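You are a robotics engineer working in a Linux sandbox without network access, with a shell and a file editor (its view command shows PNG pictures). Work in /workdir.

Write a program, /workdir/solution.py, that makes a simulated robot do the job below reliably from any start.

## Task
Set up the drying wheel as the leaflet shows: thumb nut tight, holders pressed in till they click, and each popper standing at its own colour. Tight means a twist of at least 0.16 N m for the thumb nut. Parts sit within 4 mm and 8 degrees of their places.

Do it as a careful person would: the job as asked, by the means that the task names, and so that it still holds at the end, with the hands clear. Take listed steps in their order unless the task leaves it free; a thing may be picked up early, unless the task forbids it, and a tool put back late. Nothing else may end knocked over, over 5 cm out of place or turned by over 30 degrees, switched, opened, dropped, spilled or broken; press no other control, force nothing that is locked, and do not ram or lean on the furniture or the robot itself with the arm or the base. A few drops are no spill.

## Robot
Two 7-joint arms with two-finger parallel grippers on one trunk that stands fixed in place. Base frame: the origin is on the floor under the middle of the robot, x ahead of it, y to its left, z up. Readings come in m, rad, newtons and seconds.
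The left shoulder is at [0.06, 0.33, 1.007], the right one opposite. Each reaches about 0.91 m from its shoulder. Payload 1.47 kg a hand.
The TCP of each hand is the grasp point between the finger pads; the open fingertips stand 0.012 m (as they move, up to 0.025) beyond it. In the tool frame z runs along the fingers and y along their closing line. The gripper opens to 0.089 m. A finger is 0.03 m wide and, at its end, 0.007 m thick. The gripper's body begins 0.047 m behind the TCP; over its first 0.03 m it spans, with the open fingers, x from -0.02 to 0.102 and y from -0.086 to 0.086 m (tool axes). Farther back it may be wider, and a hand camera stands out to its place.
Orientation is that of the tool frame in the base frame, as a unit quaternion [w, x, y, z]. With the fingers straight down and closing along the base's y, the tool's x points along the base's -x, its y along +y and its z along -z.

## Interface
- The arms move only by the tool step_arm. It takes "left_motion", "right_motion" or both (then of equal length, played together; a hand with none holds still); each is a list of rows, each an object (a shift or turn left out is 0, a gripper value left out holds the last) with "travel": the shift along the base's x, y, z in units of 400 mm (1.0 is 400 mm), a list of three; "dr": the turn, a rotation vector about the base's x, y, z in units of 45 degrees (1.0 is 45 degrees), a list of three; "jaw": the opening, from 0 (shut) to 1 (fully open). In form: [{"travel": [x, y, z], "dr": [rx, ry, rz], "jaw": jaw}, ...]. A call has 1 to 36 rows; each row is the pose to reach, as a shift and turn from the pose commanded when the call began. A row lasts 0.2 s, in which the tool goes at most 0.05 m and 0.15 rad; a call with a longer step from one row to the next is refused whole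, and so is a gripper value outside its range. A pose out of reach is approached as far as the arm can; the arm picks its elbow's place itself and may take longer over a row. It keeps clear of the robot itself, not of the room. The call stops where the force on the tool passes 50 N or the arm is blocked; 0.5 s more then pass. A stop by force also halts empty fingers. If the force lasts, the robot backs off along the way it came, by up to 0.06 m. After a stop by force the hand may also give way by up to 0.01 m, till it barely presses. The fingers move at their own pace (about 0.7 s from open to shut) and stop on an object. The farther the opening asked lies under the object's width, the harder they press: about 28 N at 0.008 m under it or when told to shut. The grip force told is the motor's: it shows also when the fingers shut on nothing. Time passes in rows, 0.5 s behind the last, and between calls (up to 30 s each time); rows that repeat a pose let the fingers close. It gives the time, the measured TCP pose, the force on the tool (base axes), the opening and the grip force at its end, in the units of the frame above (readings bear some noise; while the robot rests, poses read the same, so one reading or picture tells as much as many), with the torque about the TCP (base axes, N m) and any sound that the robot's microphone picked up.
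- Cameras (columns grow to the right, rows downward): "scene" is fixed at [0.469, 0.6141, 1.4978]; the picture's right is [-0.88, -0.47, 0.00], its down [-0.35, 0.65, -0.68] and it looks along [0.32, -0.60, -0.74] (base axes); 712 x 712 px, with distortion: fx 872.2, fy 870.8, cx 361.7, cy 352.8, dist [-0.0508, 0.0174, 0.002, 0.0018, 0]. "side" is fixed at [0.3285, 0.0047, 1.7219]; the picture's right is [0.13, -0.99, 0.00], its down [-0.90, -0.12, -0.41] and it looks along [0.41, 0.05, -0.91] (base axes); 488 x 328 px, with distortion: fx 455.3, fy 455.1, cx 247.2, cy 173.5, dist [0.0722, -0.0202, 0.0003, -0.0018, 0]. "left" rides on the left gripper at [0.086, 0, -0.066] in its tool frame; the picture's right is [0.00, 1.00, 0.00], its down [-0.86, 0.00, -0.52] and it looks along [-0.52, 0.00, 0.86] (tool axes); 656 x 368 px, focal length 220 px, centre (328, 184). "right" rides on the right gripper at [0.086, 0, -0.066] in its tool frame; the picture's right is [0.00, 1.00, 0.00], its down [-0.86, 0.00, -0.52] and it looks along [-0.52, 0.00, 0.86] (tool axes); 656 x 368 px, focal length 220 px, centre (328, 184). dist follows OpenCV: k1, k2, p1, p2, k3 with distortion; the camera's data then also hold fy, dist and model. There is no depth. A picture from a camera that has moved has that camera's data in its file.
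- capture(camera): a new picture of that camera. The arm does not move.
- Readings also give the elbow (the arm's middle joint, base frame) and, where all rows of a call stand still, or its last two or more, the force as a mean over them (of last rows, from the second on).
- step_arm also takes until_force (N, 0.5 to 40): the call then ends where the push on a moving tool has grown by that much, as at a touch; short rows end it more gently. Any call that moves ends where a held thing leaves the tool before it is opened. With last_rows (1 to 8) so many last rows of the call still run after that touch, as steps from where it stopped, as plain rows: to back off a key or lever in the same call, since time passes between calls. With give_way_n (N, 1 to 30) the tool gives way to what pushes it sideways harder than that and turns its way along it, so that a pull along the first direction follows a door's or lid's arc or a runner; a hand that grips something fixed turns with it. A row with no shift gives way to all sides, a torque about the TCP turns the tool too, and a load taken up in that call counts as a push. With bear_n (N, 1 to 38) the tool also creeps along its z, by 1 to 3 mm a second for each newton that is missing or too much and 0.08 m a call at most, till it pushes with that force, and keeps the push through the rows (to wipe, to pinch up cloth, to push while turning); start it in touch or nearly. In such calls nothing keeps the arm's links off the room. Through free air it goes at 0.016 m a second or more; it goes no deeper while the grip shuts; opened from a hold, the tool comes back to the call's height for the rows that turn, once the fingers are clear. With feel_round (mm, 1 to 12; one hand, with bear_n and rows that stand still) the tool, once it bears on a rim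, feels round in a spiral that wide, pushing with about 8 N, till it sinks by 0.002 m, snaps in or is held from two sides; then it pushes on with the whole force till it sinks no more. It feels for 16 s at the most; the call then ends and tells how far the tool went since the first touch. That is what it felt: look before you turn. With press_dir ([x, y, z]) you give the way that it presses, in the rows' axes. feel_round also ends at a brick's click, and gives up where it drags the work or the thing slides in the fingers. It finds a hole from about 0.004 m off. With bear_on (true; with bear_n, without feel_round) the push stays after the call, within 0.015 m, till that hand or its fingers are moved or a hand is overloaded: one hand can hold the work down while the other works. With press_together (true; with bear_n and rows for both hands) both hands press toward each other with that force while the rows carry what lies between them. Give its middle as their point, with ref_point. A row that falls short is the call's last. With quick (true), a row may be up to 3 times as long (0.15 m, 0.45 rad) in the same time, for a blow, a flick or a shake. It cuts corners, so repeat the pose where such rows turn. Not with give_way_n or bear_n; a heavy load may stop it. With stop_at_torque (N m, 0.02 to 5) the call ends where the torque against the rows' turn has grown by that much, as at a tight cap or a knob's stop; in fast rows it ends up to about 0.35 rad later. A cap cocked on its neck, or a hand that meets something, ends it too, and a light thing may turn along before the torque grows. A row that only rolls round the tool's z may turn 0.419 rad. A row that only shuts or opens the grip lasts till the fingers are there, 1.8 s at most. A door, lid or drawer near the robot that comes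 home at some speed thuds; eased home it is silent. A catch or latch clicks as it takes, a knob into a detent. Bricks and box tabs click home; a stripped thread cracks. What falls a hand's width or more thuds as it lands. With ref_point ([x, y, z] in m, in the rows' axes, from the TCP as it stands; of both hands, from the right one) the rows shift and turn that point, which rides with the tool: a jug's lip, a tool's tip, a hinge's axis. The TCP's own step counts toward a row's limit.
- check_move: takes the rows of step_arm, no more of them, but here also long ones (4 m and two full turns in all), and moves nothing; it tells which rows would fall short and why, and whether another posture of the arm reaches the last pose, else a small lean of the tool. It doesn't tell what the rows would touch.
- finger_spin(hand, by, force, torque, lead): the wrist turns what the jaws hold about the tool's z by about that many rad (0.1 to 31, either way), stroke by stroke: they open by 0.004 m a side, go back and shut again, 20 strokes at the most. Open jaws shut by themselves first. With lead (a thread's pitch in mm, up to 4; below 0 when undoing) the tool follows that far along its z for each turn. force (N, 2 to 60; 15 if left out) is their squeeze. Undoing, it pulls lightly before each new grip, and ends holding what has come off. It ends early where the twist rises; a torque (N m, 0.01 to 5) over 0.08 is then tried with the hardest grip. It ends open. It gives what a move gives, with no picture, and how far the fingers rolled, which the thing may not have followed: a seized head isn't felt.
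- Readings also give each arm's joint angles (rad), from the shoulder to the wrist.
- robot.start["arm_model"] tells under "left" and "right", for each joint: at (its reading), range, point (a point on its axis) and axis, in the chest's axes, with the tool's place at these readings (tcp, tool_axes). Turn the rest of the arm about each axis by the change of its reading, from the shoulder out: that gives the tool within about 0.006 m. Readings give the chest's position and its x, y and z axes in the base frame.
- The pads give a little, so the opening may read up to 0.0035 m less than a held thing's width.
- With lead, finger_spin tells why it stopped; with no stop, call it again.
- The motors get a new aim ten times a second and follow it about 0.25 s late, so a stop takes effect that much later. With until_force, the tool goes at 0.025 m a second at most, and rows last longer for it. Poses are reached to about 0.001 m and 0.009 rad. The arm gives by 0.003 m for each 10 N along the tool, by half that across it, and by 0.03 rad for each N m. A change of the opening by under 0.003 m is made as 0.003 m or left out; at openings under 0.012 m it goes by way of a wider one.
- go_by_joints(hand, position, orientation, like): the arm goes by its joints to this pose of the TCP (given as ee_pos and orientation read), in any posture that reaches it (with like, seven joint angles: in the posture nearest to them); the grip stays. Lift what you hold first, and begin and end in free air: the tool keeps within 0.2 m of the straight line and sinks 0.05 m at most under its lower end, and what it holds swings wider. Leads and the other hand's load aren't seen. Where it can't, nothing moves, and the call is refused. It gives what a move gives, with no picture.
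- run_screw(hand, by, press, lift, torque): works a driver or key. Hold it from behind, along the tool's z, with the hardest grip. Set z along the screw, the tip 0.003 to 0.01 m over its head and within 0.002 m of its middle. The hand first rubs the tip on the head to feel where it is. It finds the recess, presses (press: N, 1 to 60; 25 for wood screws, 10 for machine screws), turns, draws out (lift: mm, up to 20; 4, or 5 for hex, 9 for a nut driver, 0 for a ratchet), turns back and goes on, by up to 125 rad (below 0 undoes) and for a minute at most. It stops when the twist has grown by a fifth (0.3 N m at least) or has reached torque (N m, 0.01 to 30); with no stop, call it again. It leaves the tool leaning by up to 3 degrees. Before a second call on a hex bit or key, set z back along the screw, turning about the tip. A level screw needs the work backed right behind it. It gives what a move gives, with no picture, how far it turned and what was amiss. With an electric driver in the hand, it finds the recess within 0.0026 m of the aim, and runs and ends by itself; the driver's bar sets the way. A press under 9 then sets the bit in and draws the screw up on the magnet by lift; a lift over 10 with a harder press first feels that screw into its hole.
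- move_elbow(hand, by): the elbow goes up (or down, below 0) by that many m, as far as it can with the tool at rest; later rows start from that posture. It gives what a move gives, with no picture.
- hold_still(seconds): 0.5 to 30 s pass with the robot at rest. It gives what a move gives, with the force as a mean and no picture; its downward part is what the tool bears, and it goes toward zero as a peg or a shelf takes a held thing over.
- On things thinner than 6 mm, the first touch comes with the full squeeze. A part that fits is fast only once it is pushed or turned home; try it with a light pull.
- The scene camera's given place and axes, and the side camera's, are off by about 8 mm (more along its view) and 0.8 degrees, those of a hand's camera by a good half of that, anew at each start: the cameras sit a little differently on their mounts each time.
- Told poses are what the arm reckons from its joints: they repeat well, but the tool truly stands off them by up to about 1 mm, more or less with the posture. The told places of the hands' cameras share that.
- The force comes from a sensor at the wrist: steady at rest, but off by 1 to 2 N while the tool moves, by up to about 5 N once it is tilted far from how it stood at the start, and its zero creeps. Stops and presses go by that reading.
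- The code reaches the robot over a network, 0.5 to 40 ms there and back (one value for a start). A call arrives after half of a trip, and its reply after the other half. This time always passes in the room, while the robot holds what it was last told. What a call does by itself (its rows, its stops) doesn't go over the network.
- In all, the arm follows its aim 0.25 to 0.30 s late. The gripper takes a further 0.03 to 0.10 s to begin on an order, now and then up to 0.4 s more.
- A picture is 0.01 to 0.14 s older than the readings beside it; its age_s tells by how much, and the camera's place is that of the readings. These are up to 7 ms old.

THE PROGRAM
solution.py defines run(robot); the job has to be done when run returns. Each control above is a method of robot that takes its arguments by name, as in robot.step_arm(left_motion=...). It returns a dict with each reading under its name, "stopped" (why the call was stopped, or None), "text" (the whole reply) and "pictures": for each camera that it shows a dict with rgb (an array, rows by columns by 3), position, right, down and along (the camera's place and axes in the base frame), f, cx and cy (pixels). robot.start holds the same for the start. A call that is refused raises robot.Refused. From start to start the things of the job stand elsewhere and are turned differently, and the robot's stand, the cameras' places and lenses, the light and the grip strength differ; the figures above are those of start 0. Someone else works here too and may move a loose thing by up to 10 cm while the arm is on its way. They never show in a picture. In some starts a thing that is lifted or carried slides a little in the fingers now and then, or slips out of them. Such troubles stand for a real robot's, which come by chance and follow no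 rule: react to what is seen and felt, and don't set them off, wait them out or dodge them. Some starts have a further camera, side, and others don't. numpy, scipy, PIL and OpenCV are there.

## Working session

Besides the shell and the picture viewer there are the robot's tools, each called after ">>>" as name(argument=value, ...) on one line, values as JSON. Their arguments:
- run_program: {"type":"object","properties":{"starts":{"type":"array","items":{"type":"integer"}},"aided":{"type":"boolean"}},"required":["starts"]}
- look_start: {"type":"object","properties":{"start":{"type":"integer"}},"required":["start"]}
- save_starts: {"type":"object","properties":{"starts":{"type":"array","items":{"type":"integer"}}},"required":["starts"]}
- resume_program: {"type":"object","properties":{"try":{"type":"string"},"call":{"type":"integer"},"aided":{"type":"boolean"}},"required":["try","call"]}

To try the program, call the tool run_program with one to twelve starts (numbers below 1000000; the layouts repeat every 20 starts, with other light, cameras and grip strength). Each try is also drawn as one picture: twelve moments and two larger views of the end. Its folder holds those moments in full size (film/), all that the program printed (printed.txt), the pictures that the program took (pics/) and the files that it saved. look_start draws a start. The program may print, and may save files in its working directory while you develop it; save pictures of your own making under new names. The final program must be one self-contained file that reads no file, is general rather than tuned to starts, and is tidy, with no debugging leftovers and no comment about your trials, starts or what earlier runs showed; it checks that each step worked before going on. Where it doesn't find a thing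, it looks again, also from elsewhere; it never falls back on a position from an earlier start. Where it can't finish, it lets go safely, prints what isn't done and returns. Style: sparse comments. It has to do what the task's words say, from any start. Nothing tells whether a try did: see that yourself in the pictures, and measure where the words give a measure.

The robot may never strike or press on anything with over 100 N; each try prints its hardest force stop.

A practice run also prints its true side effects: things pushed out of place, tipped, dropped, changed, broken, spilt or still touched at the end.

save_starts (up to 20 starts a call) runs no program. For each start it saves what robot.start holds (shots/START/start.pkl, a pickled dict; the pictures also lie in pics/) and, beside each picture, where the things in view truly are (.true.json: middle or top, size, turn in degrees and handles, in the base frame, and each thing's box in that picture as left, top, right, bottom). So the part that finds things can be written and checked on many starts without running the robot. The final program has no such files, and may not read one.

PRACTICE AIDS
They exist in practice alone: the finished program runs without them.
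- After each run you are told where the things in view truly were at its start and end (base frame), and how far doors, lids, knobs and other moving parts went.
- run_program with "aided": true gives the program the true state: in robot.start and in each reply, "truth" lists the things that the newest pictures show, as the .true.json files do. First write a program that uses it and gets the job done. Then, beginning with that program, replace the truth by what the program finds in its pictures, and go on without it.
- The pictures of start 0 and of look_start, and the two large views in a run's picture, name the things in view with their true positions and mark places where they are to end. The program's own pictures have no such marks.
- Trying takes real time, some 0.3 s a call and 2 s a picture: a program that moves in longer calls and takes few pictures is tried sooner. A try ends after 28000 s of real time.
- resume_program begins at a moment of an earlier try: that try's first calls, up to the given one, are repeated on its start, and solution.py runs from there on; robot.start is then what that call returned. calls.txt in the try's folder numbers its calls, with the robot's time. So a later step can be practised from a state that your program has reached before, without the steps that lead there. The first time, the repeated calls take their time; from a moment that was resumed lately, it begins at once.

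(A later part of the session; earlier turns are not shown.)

>>> run_program(starts=[0,2,3,5,6,7,8,9], aided=true)

```text
start 0: the program ran to its end; ended at 691 s after 408 calls; force stops 0; side effects: none; picture: runs/019_start0/film.png
truly, at the start (base frame, m): turner motor middle [0.676, 0.025, 0.801], turned -90.0 degrees; drying wheel middle [0.756, -0.155, 0.761], turned -150.0 degrees; clamp collar middle [0.596, -0.11, 0.753], turned -90.0 degrees; popper middle [0.741, 0.215, 0.806], turned 60.0 degrees; popper middle [0.811, 0.27, 0.806], turned 85.0 degrees; popper middle [0.741, 0.16, 0.806], turned 110.0 degrees; popper middle [0.811, 0.16, 0.806], turned 60.0 degrees; popper middle [0.811, 0.215, 0.806], turned 85.0 degrees; popper middle [0.741, 0.27, 0.806], turned 110.0 degrees; thumb nut middle [0.596, -0.185, 0.757], turned -90.0 degrees; lure holder middle [0.656, 0.27, 0.768], turned -90.0 degrees; lure holder middle [0.656, 0.215, 0.768], turned -90.0 degrees; lure holder middle [0.656, 0.16, 0.768], turned -90.0 degrees; lure holder middle [0.586, 0.27, 0.768], turned -90.0 degrees; lure holder middle [0.586, 0.215, 0.768], turned -90.0 degrees; lure holder middle [0.586, 0.16, 0.768], turned -90.0 degrees
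truly, at the end (base frame, m): turner motor middle [0.676, 0.025, 0.801], turned -90.0 degrees; drying wheel middle [0.676, 0.025, 0.823], turned -89.0 degrees; clamp collar middle [0.676, 0.025, 0.839], turned -117.0 degrees; popper middle [0.676, -0.04, 0.879], turned -22.0 degrees; popper middle [0.811, 0.27, 0.806], turned 85.0 degrees; popper middle [0.732, 0.058, 0.879], turned 146.0 degrees; popper middle [0.678, 0.086, 0.879], turned 32.0 degrees; popper middle [0.621, 0.058, 0.879], turned 48.0 degrees; popper middle [0.624, -0.009, 0.88], turned 85.0 degrees; thumb nut middle [0.676, 0.025, 0.851], turned -73.0 degrees; lure holder middle [0.62, -0.008, 0.827], turned -34.0 degrees; lure holder middle [0.675, 0.09, 0.827], turned -83.0 degrees; lure holder middle [0.676, -0.04, 0.826], turned -105.0 degrees; lure holder middle [0.619, 0.057, 0.826], turned -69.0 degrees; lure holder middle [0.592, 0.116, 0.758], turned -59.0 degrees; lure holder middle [0.732, 0.059, 0.826], turned -81.0 degrees
...............................................................................................................................................................................................................................................................................................................................................................................................................................................................................................................................................................................................................................................................................................................................................................................................................................................................................................................................................................................................................................................................................................................................................................................................................................................................................................................................................................................................................................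....................................................................................................................................................................................................................................................................................................................................................................................................................................................................................................................................................................................................................................................................................................................................................................................................................................................................................................................................................................................................................................................................................................................................................................

start 2: the program ran to its end; ended at 77 s after 46 calls; force stops 0; side effects: none; picture: runs/019_start2/film.png
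truly, at the start (base frame, m): turner motor middle [0.676, 0.025, 0.801], turned -90.0 degrees; drying wheel middle [0.756, -0.155, 0.761], turned -150.0 degrees; clamp collar middle [0.596, -0.11, 0.753], turned -90.0 degrees; popper middle [0.741, 0.215, 0.806], turned 60.0 degrees; popper middle [0.811, 0.27, 0.806], turned 85.0 degrees; popper middle [0.741, 0.16, 0.806], turned 110.0 degrees; popper middle [0.811, 0.16, 0.806], turned 60.0 degrees; popper middle [0.811, 0.215, 0.806], turned 85.0 degrees; popper middle [0.741, 0.27, 0.806], turned 110.0 degrees; thumb nut middle [0.596, -0.185, 0.757], turned -90.0 degrees; lure holder middle [0.656, 0.27, 0.768], turned -90.0 degrees; lure holder middle [0.656, 0.215, 0.768], turned -90.0 degrees; lure holder middle [0.656, 0.16, 0.768], turned -90.0 degrees; lure holder middle [0.586, 0.27, 0.768], turned -90.0 degrees; lure holder middle [0.586, 0.215, 0.768], turned -90.0 degrees; lure holder middle [0.586, 0.16, 0.768], turned -90.0 degrees
truly, at the end (base frame, m): turner motor middle [0.676, 0.025, 0.801], turned -90.0 degrees; drying wheel middle [0.756, -0.155, 0.761], turned -150.0 degrees; clamp collar middle [0.596, -0.11, 0.753], turned -90.0 degrees; popper middle [0.741, 0.215, 0.806], turned 60.0 degrees; popper middle [0.811, 0.27, 0.806], turned 85.0 degrees; popper middle [0.741, 0.16, 0.806], turned 110.0 degrees; popper middle [0.811, 0.16, 0.806], turned 60.0 degrees; popper middle [0.811, 0.215, 0.806], turned 85.0 degrees; popper middle [0.741, 0.27, 0.806], turned 110.0 degrees; thumb nut middle [0.596, -0.185, 0.757], turned -90.0 degrees; lure holder middle [0.656, 0.27, 0.768], turned -90.0 degrees; lure holder middle [0.656, 0.215, 0.768], turned -90.0 degrees; lure holder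 middle [0.656, 0.16, 0.768], turned -90.0 degrees; lure holder middle [0.586, 0.27, 0.768], turned -90.0 degrees; lure holder middle [0.586, 0.215, 0.768], turned -90.0 degrees; lure holder middle [0.586, 0.16, 0.768], turned -90.0 degrees
...............................................................................................................................................................................................................................................................................................................................................................................................................................................................................................................................................................................................................................................................................................................................................................................................................................................................................................................................................................................................................................................................................................................................................................................................................................................................................................................................................................................................................................................................................................................................................................................................................................................................................................................................................................................................................................................................................................................................................................................................................................................................................................................................................................................................................................................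....................................................................................................................................................................................................................................................................................................................................................

start 3: the program ran to its end; ended at 77 s after 46 calls; force stops 0; side effects: none; picture: runs/019_start3/film.png
truly, at the start (base frame, m): turner motor middle [0.676, 0.025, 0.801], turned -90.0 degrees; drying wheel middle [0.756, -0.155, 0.761], turned -150.0 degrees; clamp collar middle [0.596, -0.11, 0.753], turned -90.0 degrees; popper middle [0.741, 0.215, 0.806], turned 60.0 degrees; popper middle [0.811, 0.27, 0.806], turned 85.0 degrees; popper middle [0.741, 0.16, 0.806], turned 110.0 degrees; popper middle [0.811, 0.16, 0.806], turned 60.0 degrees; popper middle [0.811, 0.215, 0.806], turned 85.0 degrees; popper middle [0.741, 0.27, 0.806], turned 110.0 degrees; thumb nut middle [0.596, -0.185, 0.757], turned -90.0 degrees; lure holder middle [0.656, 0.27, 0.768], turned -90.0 degrees; lure holder middle [0.656, 0.215, 0.768], turned -90.0 degrees; lure holder middle [0.656, 0.16, 0.768], turned -90.0 degrees; lure holder middle [0.586, 0.27, 0.768], turned -90.0 degrees; lure holder middle [0.586, 0.215, 0.768], turned -90.0 degrees; lure holder middle [0.586, 0.16, 0.768], turned -90.0 degrees
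truly, at the end (base frame, m): turner motor middle [0.676, 0.025, 0.801], turned -90.0 degrees; drying wheel middle [0.756, -0.155, 0.761], turned -150.0 degrees; clamp collar middle [0.596, -0.11, 0.753], turned -90.0 degrees; popper middle [0.741, 0.215, 0.806], turned 60.0 degrees; popper middle [0.811, 0.27, 0.806], turned 85.0 degrees; popper middle [0.741, 0.16, 0.806], turned 110.0 degrees; popper middle [0.811, 0.16, 0.806], turned 60.0 degrees; popper middle [0.811, 0.215, 0.806], turned 85.0 degrees; popper middle [0.741, 0.27, 0.806], turned 110.0 degrees; thumb nut middle [0.596, -0.185, 0.757], turned -90.0 degrees; lure holder middle [0.656, 0.27, 0.768], turned -90.0 degrees; lure holder middle [0.656, 0.215, 0.768], turned -90.0 degrees; lure holder middle [0.656, 0.16, 0.768], turned -90.0 degrees; lure holder middle [0.586, 0.27, 0.768], turned -90.0 degrees; lure holder middle [0.586, 0.215, 0.768], turned -90.0 degrees; lure holder middle [0.586, 0.16, 0.768], turned -90.0 degrees
....................................................................................................................................................................................................................................................................................................................................................................................................................................................................................................................................................................................................................................................................................................................................................................................................................................................................................................................................................................................................................................................................................................................................................................................................................................................................................................................................................................................................................................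...............................................................................................................................................................................................................................................................................................................................................................................................................................................................................................................................................................................................................................................................................................................................................................................................................................................................................................................................................................................................................................................................................................................................................................

start 5: the program ran to its end; ended at 55 s after 38 calls; force stops 0; side effects: none; picture: runs/019_start5/film.png
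truly, at the start (base frame, m): turner motor middle [0.676, 0.025, 0.801], turned -90.0 degrees; drying wheel middle [0.756, -0.155, 0.761], turned -150.0 degrees; clamp collar middle [0.596, -0.11, 0.753], turned -90.0 degrees; popper middle [0.741, 0.215, 0.806], turned 60.0 degrees; popper middle [0.811, 0.27, 0.806], turned 85.0 degrees; popper middle [0.741, 0.16, 0.806], turned 110.0 degrees; popper middle [0.811, 0.16, 0.806], turned 60.0 degrees; popper middle [0.811, 0.215, 0.806], turned 85.0 degrees; popper middle [0.741, 0.27, 0.806], turned 110.0 degrees; thumb nut middle [0.596, -0.185, 0.757], turned -90.0 degrees; lure holder middle [0.656, 0.27, 0.768], turned -90.0 degrees; lure holder middle [0.656, 0.215, 0.768], turned -90.0 degrees; lure holder middle [0.656, 0.16, 0.768], turned -90.0 degrees; lure holder middle [0.586, 0.27, 0.768], turned -90.0 degrees; lure holder middle [0.586, 0.215, 0.768], turned -90.0 degrees; lure holder middle [0.586, 0.16, 0.768], turned -90.0 degrees
truly, at the end (base frame, m): turner motor middle [0.676, 0.025, 0.801], turned -90.0 degrees; drying wheel middle [0.756, -0.155, 0.761], turned -150.0 degrees; clamp collar middle [0.596, -0.11, 0.753], turned -90.0 degrees; popper middle [0.741, 0.215, 0.806], turned 60.0 degrees; popper middle [0.811, 0.27, 0.806], turned 85.0 degrees; popper middle [0.741, 0.16, 0.806], turned 110.0 degrees; popper middle [0.811, 0.16, 0.806], turned 60.0 degrees; popper middle [0.811, 0.215, 0.806], turned 85.0 degrees; popper middle [0.741, 0.27, 0.806], turned 110.0 degrees; thumb nut middle [0.596, -0.185, 0.757], turned -90.0 degrees; lure holder middle [0.656, 0.27, 0.768], turned -90.0 degrees; lure holder middle [0.656, 0.215, 0.768], turned -90.0 degrees; lure holder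 middle [0.656, 0.16, 0.768], turned -90.0 degrees; lure holder middle [0.586, 0.27, 0.768], turned -90.0 degrees; lure holder middle [0.586, 0.215, 0.768], turned -90.0 degrees; lure holder middle [0.586, 0.16, 0.768], turned -90.0 degrees
...............................................................................................................................................................................................................................................................................................................................................................................................................................................................................................................................................................................................................................................................................................................................................................................................................................................................................................................................................................................................................................................................................................................................................................................................................................................................................................................................................................................................................................................................................................................................................................................................................................................................................................................................................................................................................................................................................................................................................................................................................................................................................................................................................................................................................................................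....................................................................................................................................................................................................................................................................................................................................................

start 6: the program crashed; ended at 43 s after 34 calls; force stops 0; side effects: none; picture: runs/019_start6/film.png
truly, at the start (base frame, m): turner motor middle [0.676, 0.025, 0.801], turned -90.0 degrees; drying wheel middle [0.756, -0.155, 0.761], turned -150.0 degrees; clamp collar middle [0.596, -0.11, 0.753], turned -90.0 degrees; popper middle [0.741, 0.215, 0.806], turned 60.0 degrees; popper middle [0.811, 0.27, 0.806], turned 85.0 degrees; popper middle [0.741, 0.16, 0.806], turned 110.0 degrees; popper middle [0.811, 0.16, 0.806], turned 60.0 degrees; popper middle [0.811, 0.215, 0.806], turned 85.0 degrees; popper middle [0.741, 0.27, 0.806], turned 110.0 degrees; thumb nut middle [0.596, -0.185, 0.757], turned -90.0 degrees; lure holder middle [0.656, 0.27, 0.768], turned -90.0 degrees; lure holder middle [0.656, 0.215, 0.768], turned -90.0 degrees; lure holder middle [0.656, 0.16, 0.768], turned -90.0 degrees; lure holder middle [0.586, 0.27, 0.768], turned -90.0 degrees; lure holder middle [0.586, 0.215, 0.768], turned -90.0 degrees; lure holder middle [0.586, 0.16, 0.768], turned -90.0 degrees
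truly, at the end (base frame, m): turner motor middle [0.676, 0.025, 0.801], turned -90.0 degrees; drying wheel middle [0.756, -0.155, 0.761], turned -150.0 degrees; clamp collar middle [0.596, -0.11, 0.753], turned -90.0 degrees; popper middle [0.741, 0.215, 0.806], turned 60.0 degrees; popper middle [0.811, 0.27, 0.806], turned 85.0 degrees; popper middle [0.741, 0.16, 0.806], turned 110.0 degrees; popper middle [0.811, 0.16, 0.806], turned 60.0 degrees; popper middle [0.811, 0.215, 0.806], turned 85.0 degrees; popper middle [0.741, 0.27, 0.806], turned 110.0 degrees; thumb nut middle [0.596, -0.185, 0.757], turned -90.0 degrees; lure holder middle [0.656, 0.27, 0.768], turned -90.0 degrees; lure holder middle [0.656, 0.215, 0.768], turned -90.0 degrees; lure holder middle [0.656, 0.16, 0.768], turned -90.0 degrees; lure holder middle [0.586, 0.27, 0.768], turned -90.0 degrees; lure holder middle [0.586, 0.215, 0.768], turned -90.0 degrees; lure holder middle [0.586, 0.16, 0.768], turned -90.0 degrees
=== survey call 0
  #1 l 3.4 {'hand': 'left', 'position': [0.5376682445628029, 0.47766010333066977, 1.0369], 'orientation': [0.0, 1.0, 0.0, 0.0], 'like': [-0.3, 0.4, 0, 1.4, 0, 1.3, 0]} [0.5376, 0.4783, 1.037] F [0.0, -0.1, 0.1] M [0.02, 0.0, 0.01] gap 0.0889  
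  #2 r 6.5 {'hand': 'right', 'position': [0.5376682445628029, -0.47786010333066975, 1.0369], 'orientation': [0.0, 1.0, 0.0, 0.0], 'like': [-0.3, 0.4, 0, 1.4, 0, 1.3, 0]} [0.5376, -0.4782, 1.0371] F [-0.2, 0.3, 0.0] M [-0.04, -0.02, -0.01] gap 0.0889  
CAL right [-1.4, 1.7, -5.2] [0.2, 0.3, -0.1] wheel [756.2, -155.1, 757.8] 0.0 white [1.0496 1.0073 0.9431]
STOCK mat 749.8 [('wheel', [756, -155, 758]), ('motor', [942, 41, 812]), ('clamp ', [596, -110, 757]), ('thumb ', [596, -186, 765]), ('holder', [656, 160, 783]), ('holder', [586, 160, 783]), ('holder', [656, 270, 783]), ('holder', [655, 213, 784]), ('holder', [586, 269, 784]), ('holder', [586, 214, 783]), ('popper', [811, 160, 854]), ('popper', [741, 160, 854]), ('popper', [810, 215, 853]), ('popper', [810, 270, 853]), ('popper', [741, 215, 853]), ('popper', [741, 270, 853])]
Traceback (most recent call last):
  File "solution.py", line 1167, in run
    try: run2(robot)
         ~~~~^^^^^^^
  File "solution.py", line 1187, in run2
    step('survey'); save_job(job, 'a')
    ~~~~^^^^^^^^^^
  File "solution.py", line 1175, in step
    getattr(job, name)(*a); return True
    ~~~~~~~~~~~~~~~~~~^^^^
  File "solution.py", line 989, in survey
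    self.measure_motor(self.busy)
    ~~~~~~~~~~~~~~~~~~^^^^^^^^^^^
  File "solution.py", line 789, in measure_motor
    poses = find_parts(views, MOTOR, flange, 0.12)
  File "solution.py", line 391, in find_parts
    plan = Plan(view, centre, half, 0.001)
  File "solution.py", line 203, in __init__
    pixels = view.project(self.points)
             ^^^^^^^^^^^^
AttributeError: 'NoneType' object has no attribute 'project'

start 7: the program crashed; ended at 43 s after 34 calls; force stops 0; side effects: none; picture: runs/019_start7/film.png
truly, at the start (base frame, m): turner motor middle [0.676, 0.025, 0.801], turned -90.0 degrees; drying wheel middle [0.756, -0.155, 0.761], turned -150.0 degrees; clamp collar middle [0.596, -0.11, 0.753], turned -90.0 degrees; popper middle [0.741, 0.215, 0.806], turned 60.0 degrees; popper middle [0.811, 0.27, 0.806], turned 85.0 degrees; popper middle [0.741, 0.16, 0.806], turned 110.0 degrees; popper middle [0.811, 0.16, 0.806], turned 60.0 degrees; popper middle [0.811, 0.215, 0.806], turned 85.0 degrees; popper middle [0.741, 0.27, 0.806], turned 110.0 degrees; thumb nut middle [0.596, -0.185, 0.757], turned -90.0 degrees; lure holder middle [0.656, 0.27, 0.768], turned -90.0 degrees; lure holder middle [0.656, 0.215, 0.768], turned -90.0 degrees; lure holder middle [0.656, 0.16, 0.768], turned -90.0 degrees; lure holder middle [0.586, 0.27, 0.768], turned -90.0 degrees; lure holder middle [0.586, 0.215, 0.768], turned -90.0 degrees; lure holder middle [0.586, 0.16, 0.768], turned -90.0 degrees
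truly, at the end (base frame, m): turner motor middle [0.676, 0.025, 0.801], turned -90.0 degrees; drying wheel middle [0.756, -0.155, 0.761], turned -150.0 degrees; clamp collar middle [0.596, -0.11, 0.753], turned -90.0 degrees; popper middle [0.741, 0.215, 0.806], turned 60.0 degrees; popper middle [0.811, 0.27, 0.806], turned 85.0 degrees; popper middle [0.741, 0.16, 0.806], turned 110.0 degrees; popper middle [0.811, 0.16, 0.806], turned 60.0 degrees; popper middle [0.811, 0.215, 0.806], turned 85.0 degrees; popper middle [0.741, 0.27, 0.806], turned 110.0 degrees; thumb nut middle [0.596, -0.185, 0.757], turned -90.0 degrees; lure holder middle [0.656, 0.27, 0.768], turned -90.0 degrees; lure holder middle [0.656, 0.215, 0.768], turned -90.0 degrees; lure holder middle [0.656, 0.16, 0.768], turned -90.0 degrees; lure holder middle [0.586, 0.27, 0.768], turned -90.0 degrees; lure holder middle [0.586, 0.215, 0.768], turned -90.0 degrees; lure holder middle [0.586, 0.16, 0.768], turned -90.0 degrees
=== survey call 0
  #1 l 3.3 {'hand': 'left', 'position': [0.5376682445628029, 0.47786010333066975, 1.037], 'orientation': [0.0, 1.0, 0.0, 0.0], 'like': [-0.3, 0.4, 0, 1.4, 0, 1.3, 0]} [0.538, 0.4779, 1.0377] F [-0.2, -0.3, -0.2] M [0.05, -0.04, 0.0] gap 0.0888  
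  #2 r 6.5 {'hand': 'right', 'position': [0.5376682445628029, -0.47766010333066977, 1.037], 'orientation': [0.0, 1.0, 0.0, 0.0], 'like': [-0.3, 0.4, 0, 1.4, 0, 1.3, 0]} [0.5381, -0.4781, 1.0371] F [0.0, 0.0, -0.2] M [0.0, -0.01, 0.0] gap 0.0888  
CAL right [3.0, -3.9, -9.8] [-0.3, 0.1, -0.1] wheel [756.0, -154.5, 757.8] 0.3 white [1.039  0.9993 0.9617]
STOCK mat 749.8 [('wheel', [756, -155, 758]), ('motor', [925, 36, 812]), ('clamp ', [596, -111, 757]), ('thumb ', [596, -185, 765]), ('holder', [656, 215, 783]), ('holder', [656, 160, 783]), ('holder', [586, 215, 783]), ('holder', [656, 270, 783]), ('holder', [586, 160, 783]), ('holder', [586, 268, 784]), ('popper', [741, 160, 854]), ('popper', [811, 160, 854]), ('popper', [741, 270, 854]), ('popper', [811, 215, 853]), ('popper', [741, 215, 854]), ('popper', [811, 270, 853])]
Traceback (most recent call last):
  File "solution.py", line 1167, in run
    try: run2(robot)
         ~~~~^^^^^^^
  File "solution.py", line 1187, in run2
    step('survey'); save_job(job, 'a')
    ~~~~^^^^^^^^^^
  File "solution.py", line 1175, in step
    getattr(job, name)(*a); return True
    ~~~~~~~~~~~~~~~~~~^^^^
  File "solution.py", line 989, in survey
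    self.measure_motor(self.busy)
    ~~~~~~~~~~~~~~~~~~^^^^^^^^^^^
  File "solution.py", line 789, in measure_motor
    poses = find_parts(views, MOTOR, flange, 0.12)
  File "solution.py", line 391, in find_parts
    plan = Plan(view, centre, half, 0.001)
  File "solution.py", line 203, in __init__
    pixels = view.project(self.points)
             ^^^^^^^^^^^^
AttributeError: 'NoneType' object has no attribute 'project'

start 8: the program ran to its end; ended at 79 s after 46 calls; force stops 0; side effects: none; picture: runs/019_start8/film.png
truly, at the start (base frame, m): turner motor middle [0.676, 0.025, 0.801], turned -90.0 degrees; drying wheel middle [0.756, -0.155, 0.761], turned -150.0 degrees; clamp collar middle [0.596, -0.11, 0.753], turned -90.0 degrees; popper middle [0.741, 0.215, 0.806], turned 60.0 degrees; popper middle [0.811, 0.27, 0.806], turned 85.0 degrees; popper middle [0.741, 0.16, 0.806], turned 110.0 degrees; popper middle [0.811, 0.16, 0.806], turned 60.0 degrees; popper middle [0.811, 0.215, 0.806], turned 85.0 degrees; popper middle [0.741, 0.27, 0.806], turned 110.0 degrees; thumb nut middle [0.596, -0.185, 0.757], turned -90.0 degrees; lure holder middle [0.656, 0.27, 0.768], turned -90.0 degrees; lure holder middle [0.656, 0.215, 0.768], turned -90.0 degrees; lure holder middle [0.656, 0.16, 0.768], turned -90.0 degrees; lure holder middle [0.586, 0.27, 0.768], turned -90.0 degrees; lure holder middle [0.586, 0.215, 0.768], turned -90.0 degrees; lure holder middle [0.586, 0.16, 0.768], turned -90.0 degrees
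truly, at the end (base frame, m): turner motor middle [0.676, 0.025, 0.801], turned -90.0 degrees; drying wheel middle [0.756, -0.155, 0.761], turned -150.0 degrees; clamp collar middle [0.596, -0.11, 0.753], turned -90.0 degrees; popper middle [0.741, 0.215, 0.806], turned 60.0 degrees; popper middle [0.811, 0.27, 0.806], turned 85.0 degrees; popper middle [0.741, 0.16, 0.806], turned 110.0 degrees; popper middle [0.811, 0.16, 0.806], turned 60.0 degrees; popper middle [0.811, 0.215, 0.806], turned 85.0 degrees; popper middle [0.741, 0.27, 0.806], turned 110.0 degrees; thumb nut middle [0.596, -0.185, 0.757], turned -90.0 degrees; lure holder middle [0.656, 0.27, 0.768], turned -90.0 degrees; lure holder middle [0.656, 0.215, 0.768], turned -90.0 degrees; lure holder middle [0.656, 0.16, 0.768], turned -90.0 degrees; lure holder middle [0.586, 0.27, 0.768], turned -90.0 degrees; lure holder middle [0.586, 0.215, 0.768], turned -90.0 degrees; lure holder middle [0.586, 0.16, 0.768], turned -90.0 degrees
....................................................................................................................................................................................................................................................................................................................................................................................................................................................................................................................................................................................................................................................................................................................................................................................................................................................................................................................................................................................................................................................................................................................................................................................................................................................................................................................................................................................................................................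...............................................................................................................................................................................................................................................................................................................................................................................................................................................................................................................................................................................................................................................................................................................................................................................................................................................................................................................................................................................................................................................................................................................................................................

start 9: the program crashed; ended at 43 s after 34 calls; force stops 0; side effects: none; picture: runs/019_start9/film.png
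truly, at the start (base frame, m): turner motor middle [0.676, 0.025, 0.801], turned -90.0 degrees; drying wheel middle [0.756, -0.155, 0.761], turned -150.0 degrees; clamp collar middle [0.596, -0.11, 0.753], turned -90.0 degrees; popper middle [0.741, 0.215, 0.806], turned 60.0 degrees; popper middle [0.811, 0.27, 0.806], turned 85.0 degrees; popper middle [0.741, 0.16, 0.806], turned 110.0 degrees; popper middle [0.811, 0.16, 0.806], turned 60.0 degrees; popper middle [0.811, 0.215, 0.806], turned 85.0 degrees; popper middle [0.741, 0.27, 0.806], turned 110.0 degrees; thumb nut middle [0.596, -0.185, 0.757], turned -90.0 degrees; lure holder middle [0.656, 0.27, 0.768], turned -90.0 degrees; lure holder middle [0.656, 0.215, 0.768], turned -90.0 degrees; lure holder middle [0.656, 0.16, 0.768], turned -90.0 degrees; lure holder middle [0.586, 0.27, 0.768], turned -90.0 degrees; lure holder middle [0.586, 0.215, 0.768], turned -90.0 degrees; lure holder middle [0.586, 0.16, 0.768], turned -90.0 degrees
truly, at the end (base frame, m): turner motor middle [0.676, 0.025, 0.801], turned -90.0 degrees; drying wheel middle [0.756, -0.155, 0.761], turned -150.0 degrees; clamp collar middle [0.596, -0.11, 0.753], turned -90.0 degrees; popper middle [0.741, 0.215, 0.806], turned 60.0 degrees; popper middle [0.811, 0.27, 0.806], turned 85.0 degrees; popper middle [0.741, 0.16, 0.806], turned 110.0 degrees; popper middle [0.811, 0.16, 0.806], turned 60.0 degrees; popper middle [0.811, 0.215, 0.806], turned 85.0 degrees; popper middle [0.741, 0.27, 0.806], turned 110.0 degrees; thumb nut middle [0.596, -0.185, 0.757], turned -90.0 degrees; lure holder middle [0.656, 0.27, 0.768], turned -90.0 degrees; lure holder middle [0.656, 0.215, 0.768], turned -90.0 degrees; lure holder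 middle [0.656, 0.16, 0.768], turned -90.0 degrees; lure holder middle [0.586, 0.27, 0.768], turned -90.0 degrees; lure holder middle [0.586, 0.215, 0.768], turned -90.0 degrees; lure holder middle [0.586, 0.16, 0.768], turned -90.0 degrees
=== survey call 0
  #1 l 3.1 {'hand': 'left', 'position': [0.5375682445628029, 0.47786010333066975, 1.0368], 'orientation': [0.0, 1.0, 0.0, 0.0], 'like': [-0.3, 0.4, 0, 1.4, 0, 1.3, 0]} [0.5375, 0.4772, 1.0365] F [-0.3, -0.3, 0.1] M [0.01, -0.05, 0.0] gap 0.0888  
  #2 r 6.4 {'hand': 'right', 'position': [0.5375682445628029, -0.47766010333066977, 1.0368], 'orientation': [0.0, 1.0, 0.0, 0.0], 'like': [-0.3, 0.4, 0, 1.4, 0, 1.3, 0]} [0.5373, -0.478, 1.0366] F [0.0, 0.0, 0.1] M [0.0, 0.01, 0.01] gap 0.0888  
CAL right [1.8, -3.5, 12.6] [-0.3, 0.1, -0.6] wheel [756.2, -153.8, 757.3] 0.9 white [1.0882 1.0077 0.9041]
STOCK mat 749.3 [('wheel', [756, -154, 757]), ('motor', [936, 115, 811]), ('clamp ', [596, -111, 757]), ('thumb ', [597, -185, 765]), ('holder', [586, 160, 783]), ('holder', [657, 159, 783]), ('holder', [585, 270, 783]), ('holder', [656, 214, 783]), ('holder', [586, 213, 783]), ('holder', [655, 270, 782]), ('popper', [812, 162, 853]), ('popper', [809, 216, 853]), ('popper', [740, 271, 853]), ('popper', [740, 215, 853]), ('popper', [742, 161, 853]), ('popper', [685, 221, 853])]
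Traceback (most recent call last):
  File "solution.py", line 1167, in run
    try: run2(robot)
         ~~~~^^^^^^^
  File "solution.py", line 1187, in run2
    step('survey'); save_job(job, 'a')
    ~~~~^^^^^^^^^^
  File "solution.py", line 1175, in step
    getattr(job, name)(*a); return True
    ~~~~~~~~~~~~~~~~~~^^^^
  File "solution.py", line 989, in survey
    self.measure_motor(self.busy)
    ~~~~~~~~~~~~~~~~~~^^^^^^^^^^^
  File "solution.py", line 789, in measure_motor
    poses = find_parts(views, MOTOR, flange, 0.12)
  File "solution.py", line 391, in find_parts
    plan = Plan(view, centre, half, 0.001)
  File "solution.py", line 203, in __init__
    pixels = view.project(self.points)
             ^^^^^^^^^^^^
AttributeError: 'NoneType' object has no attribute 'project'
```

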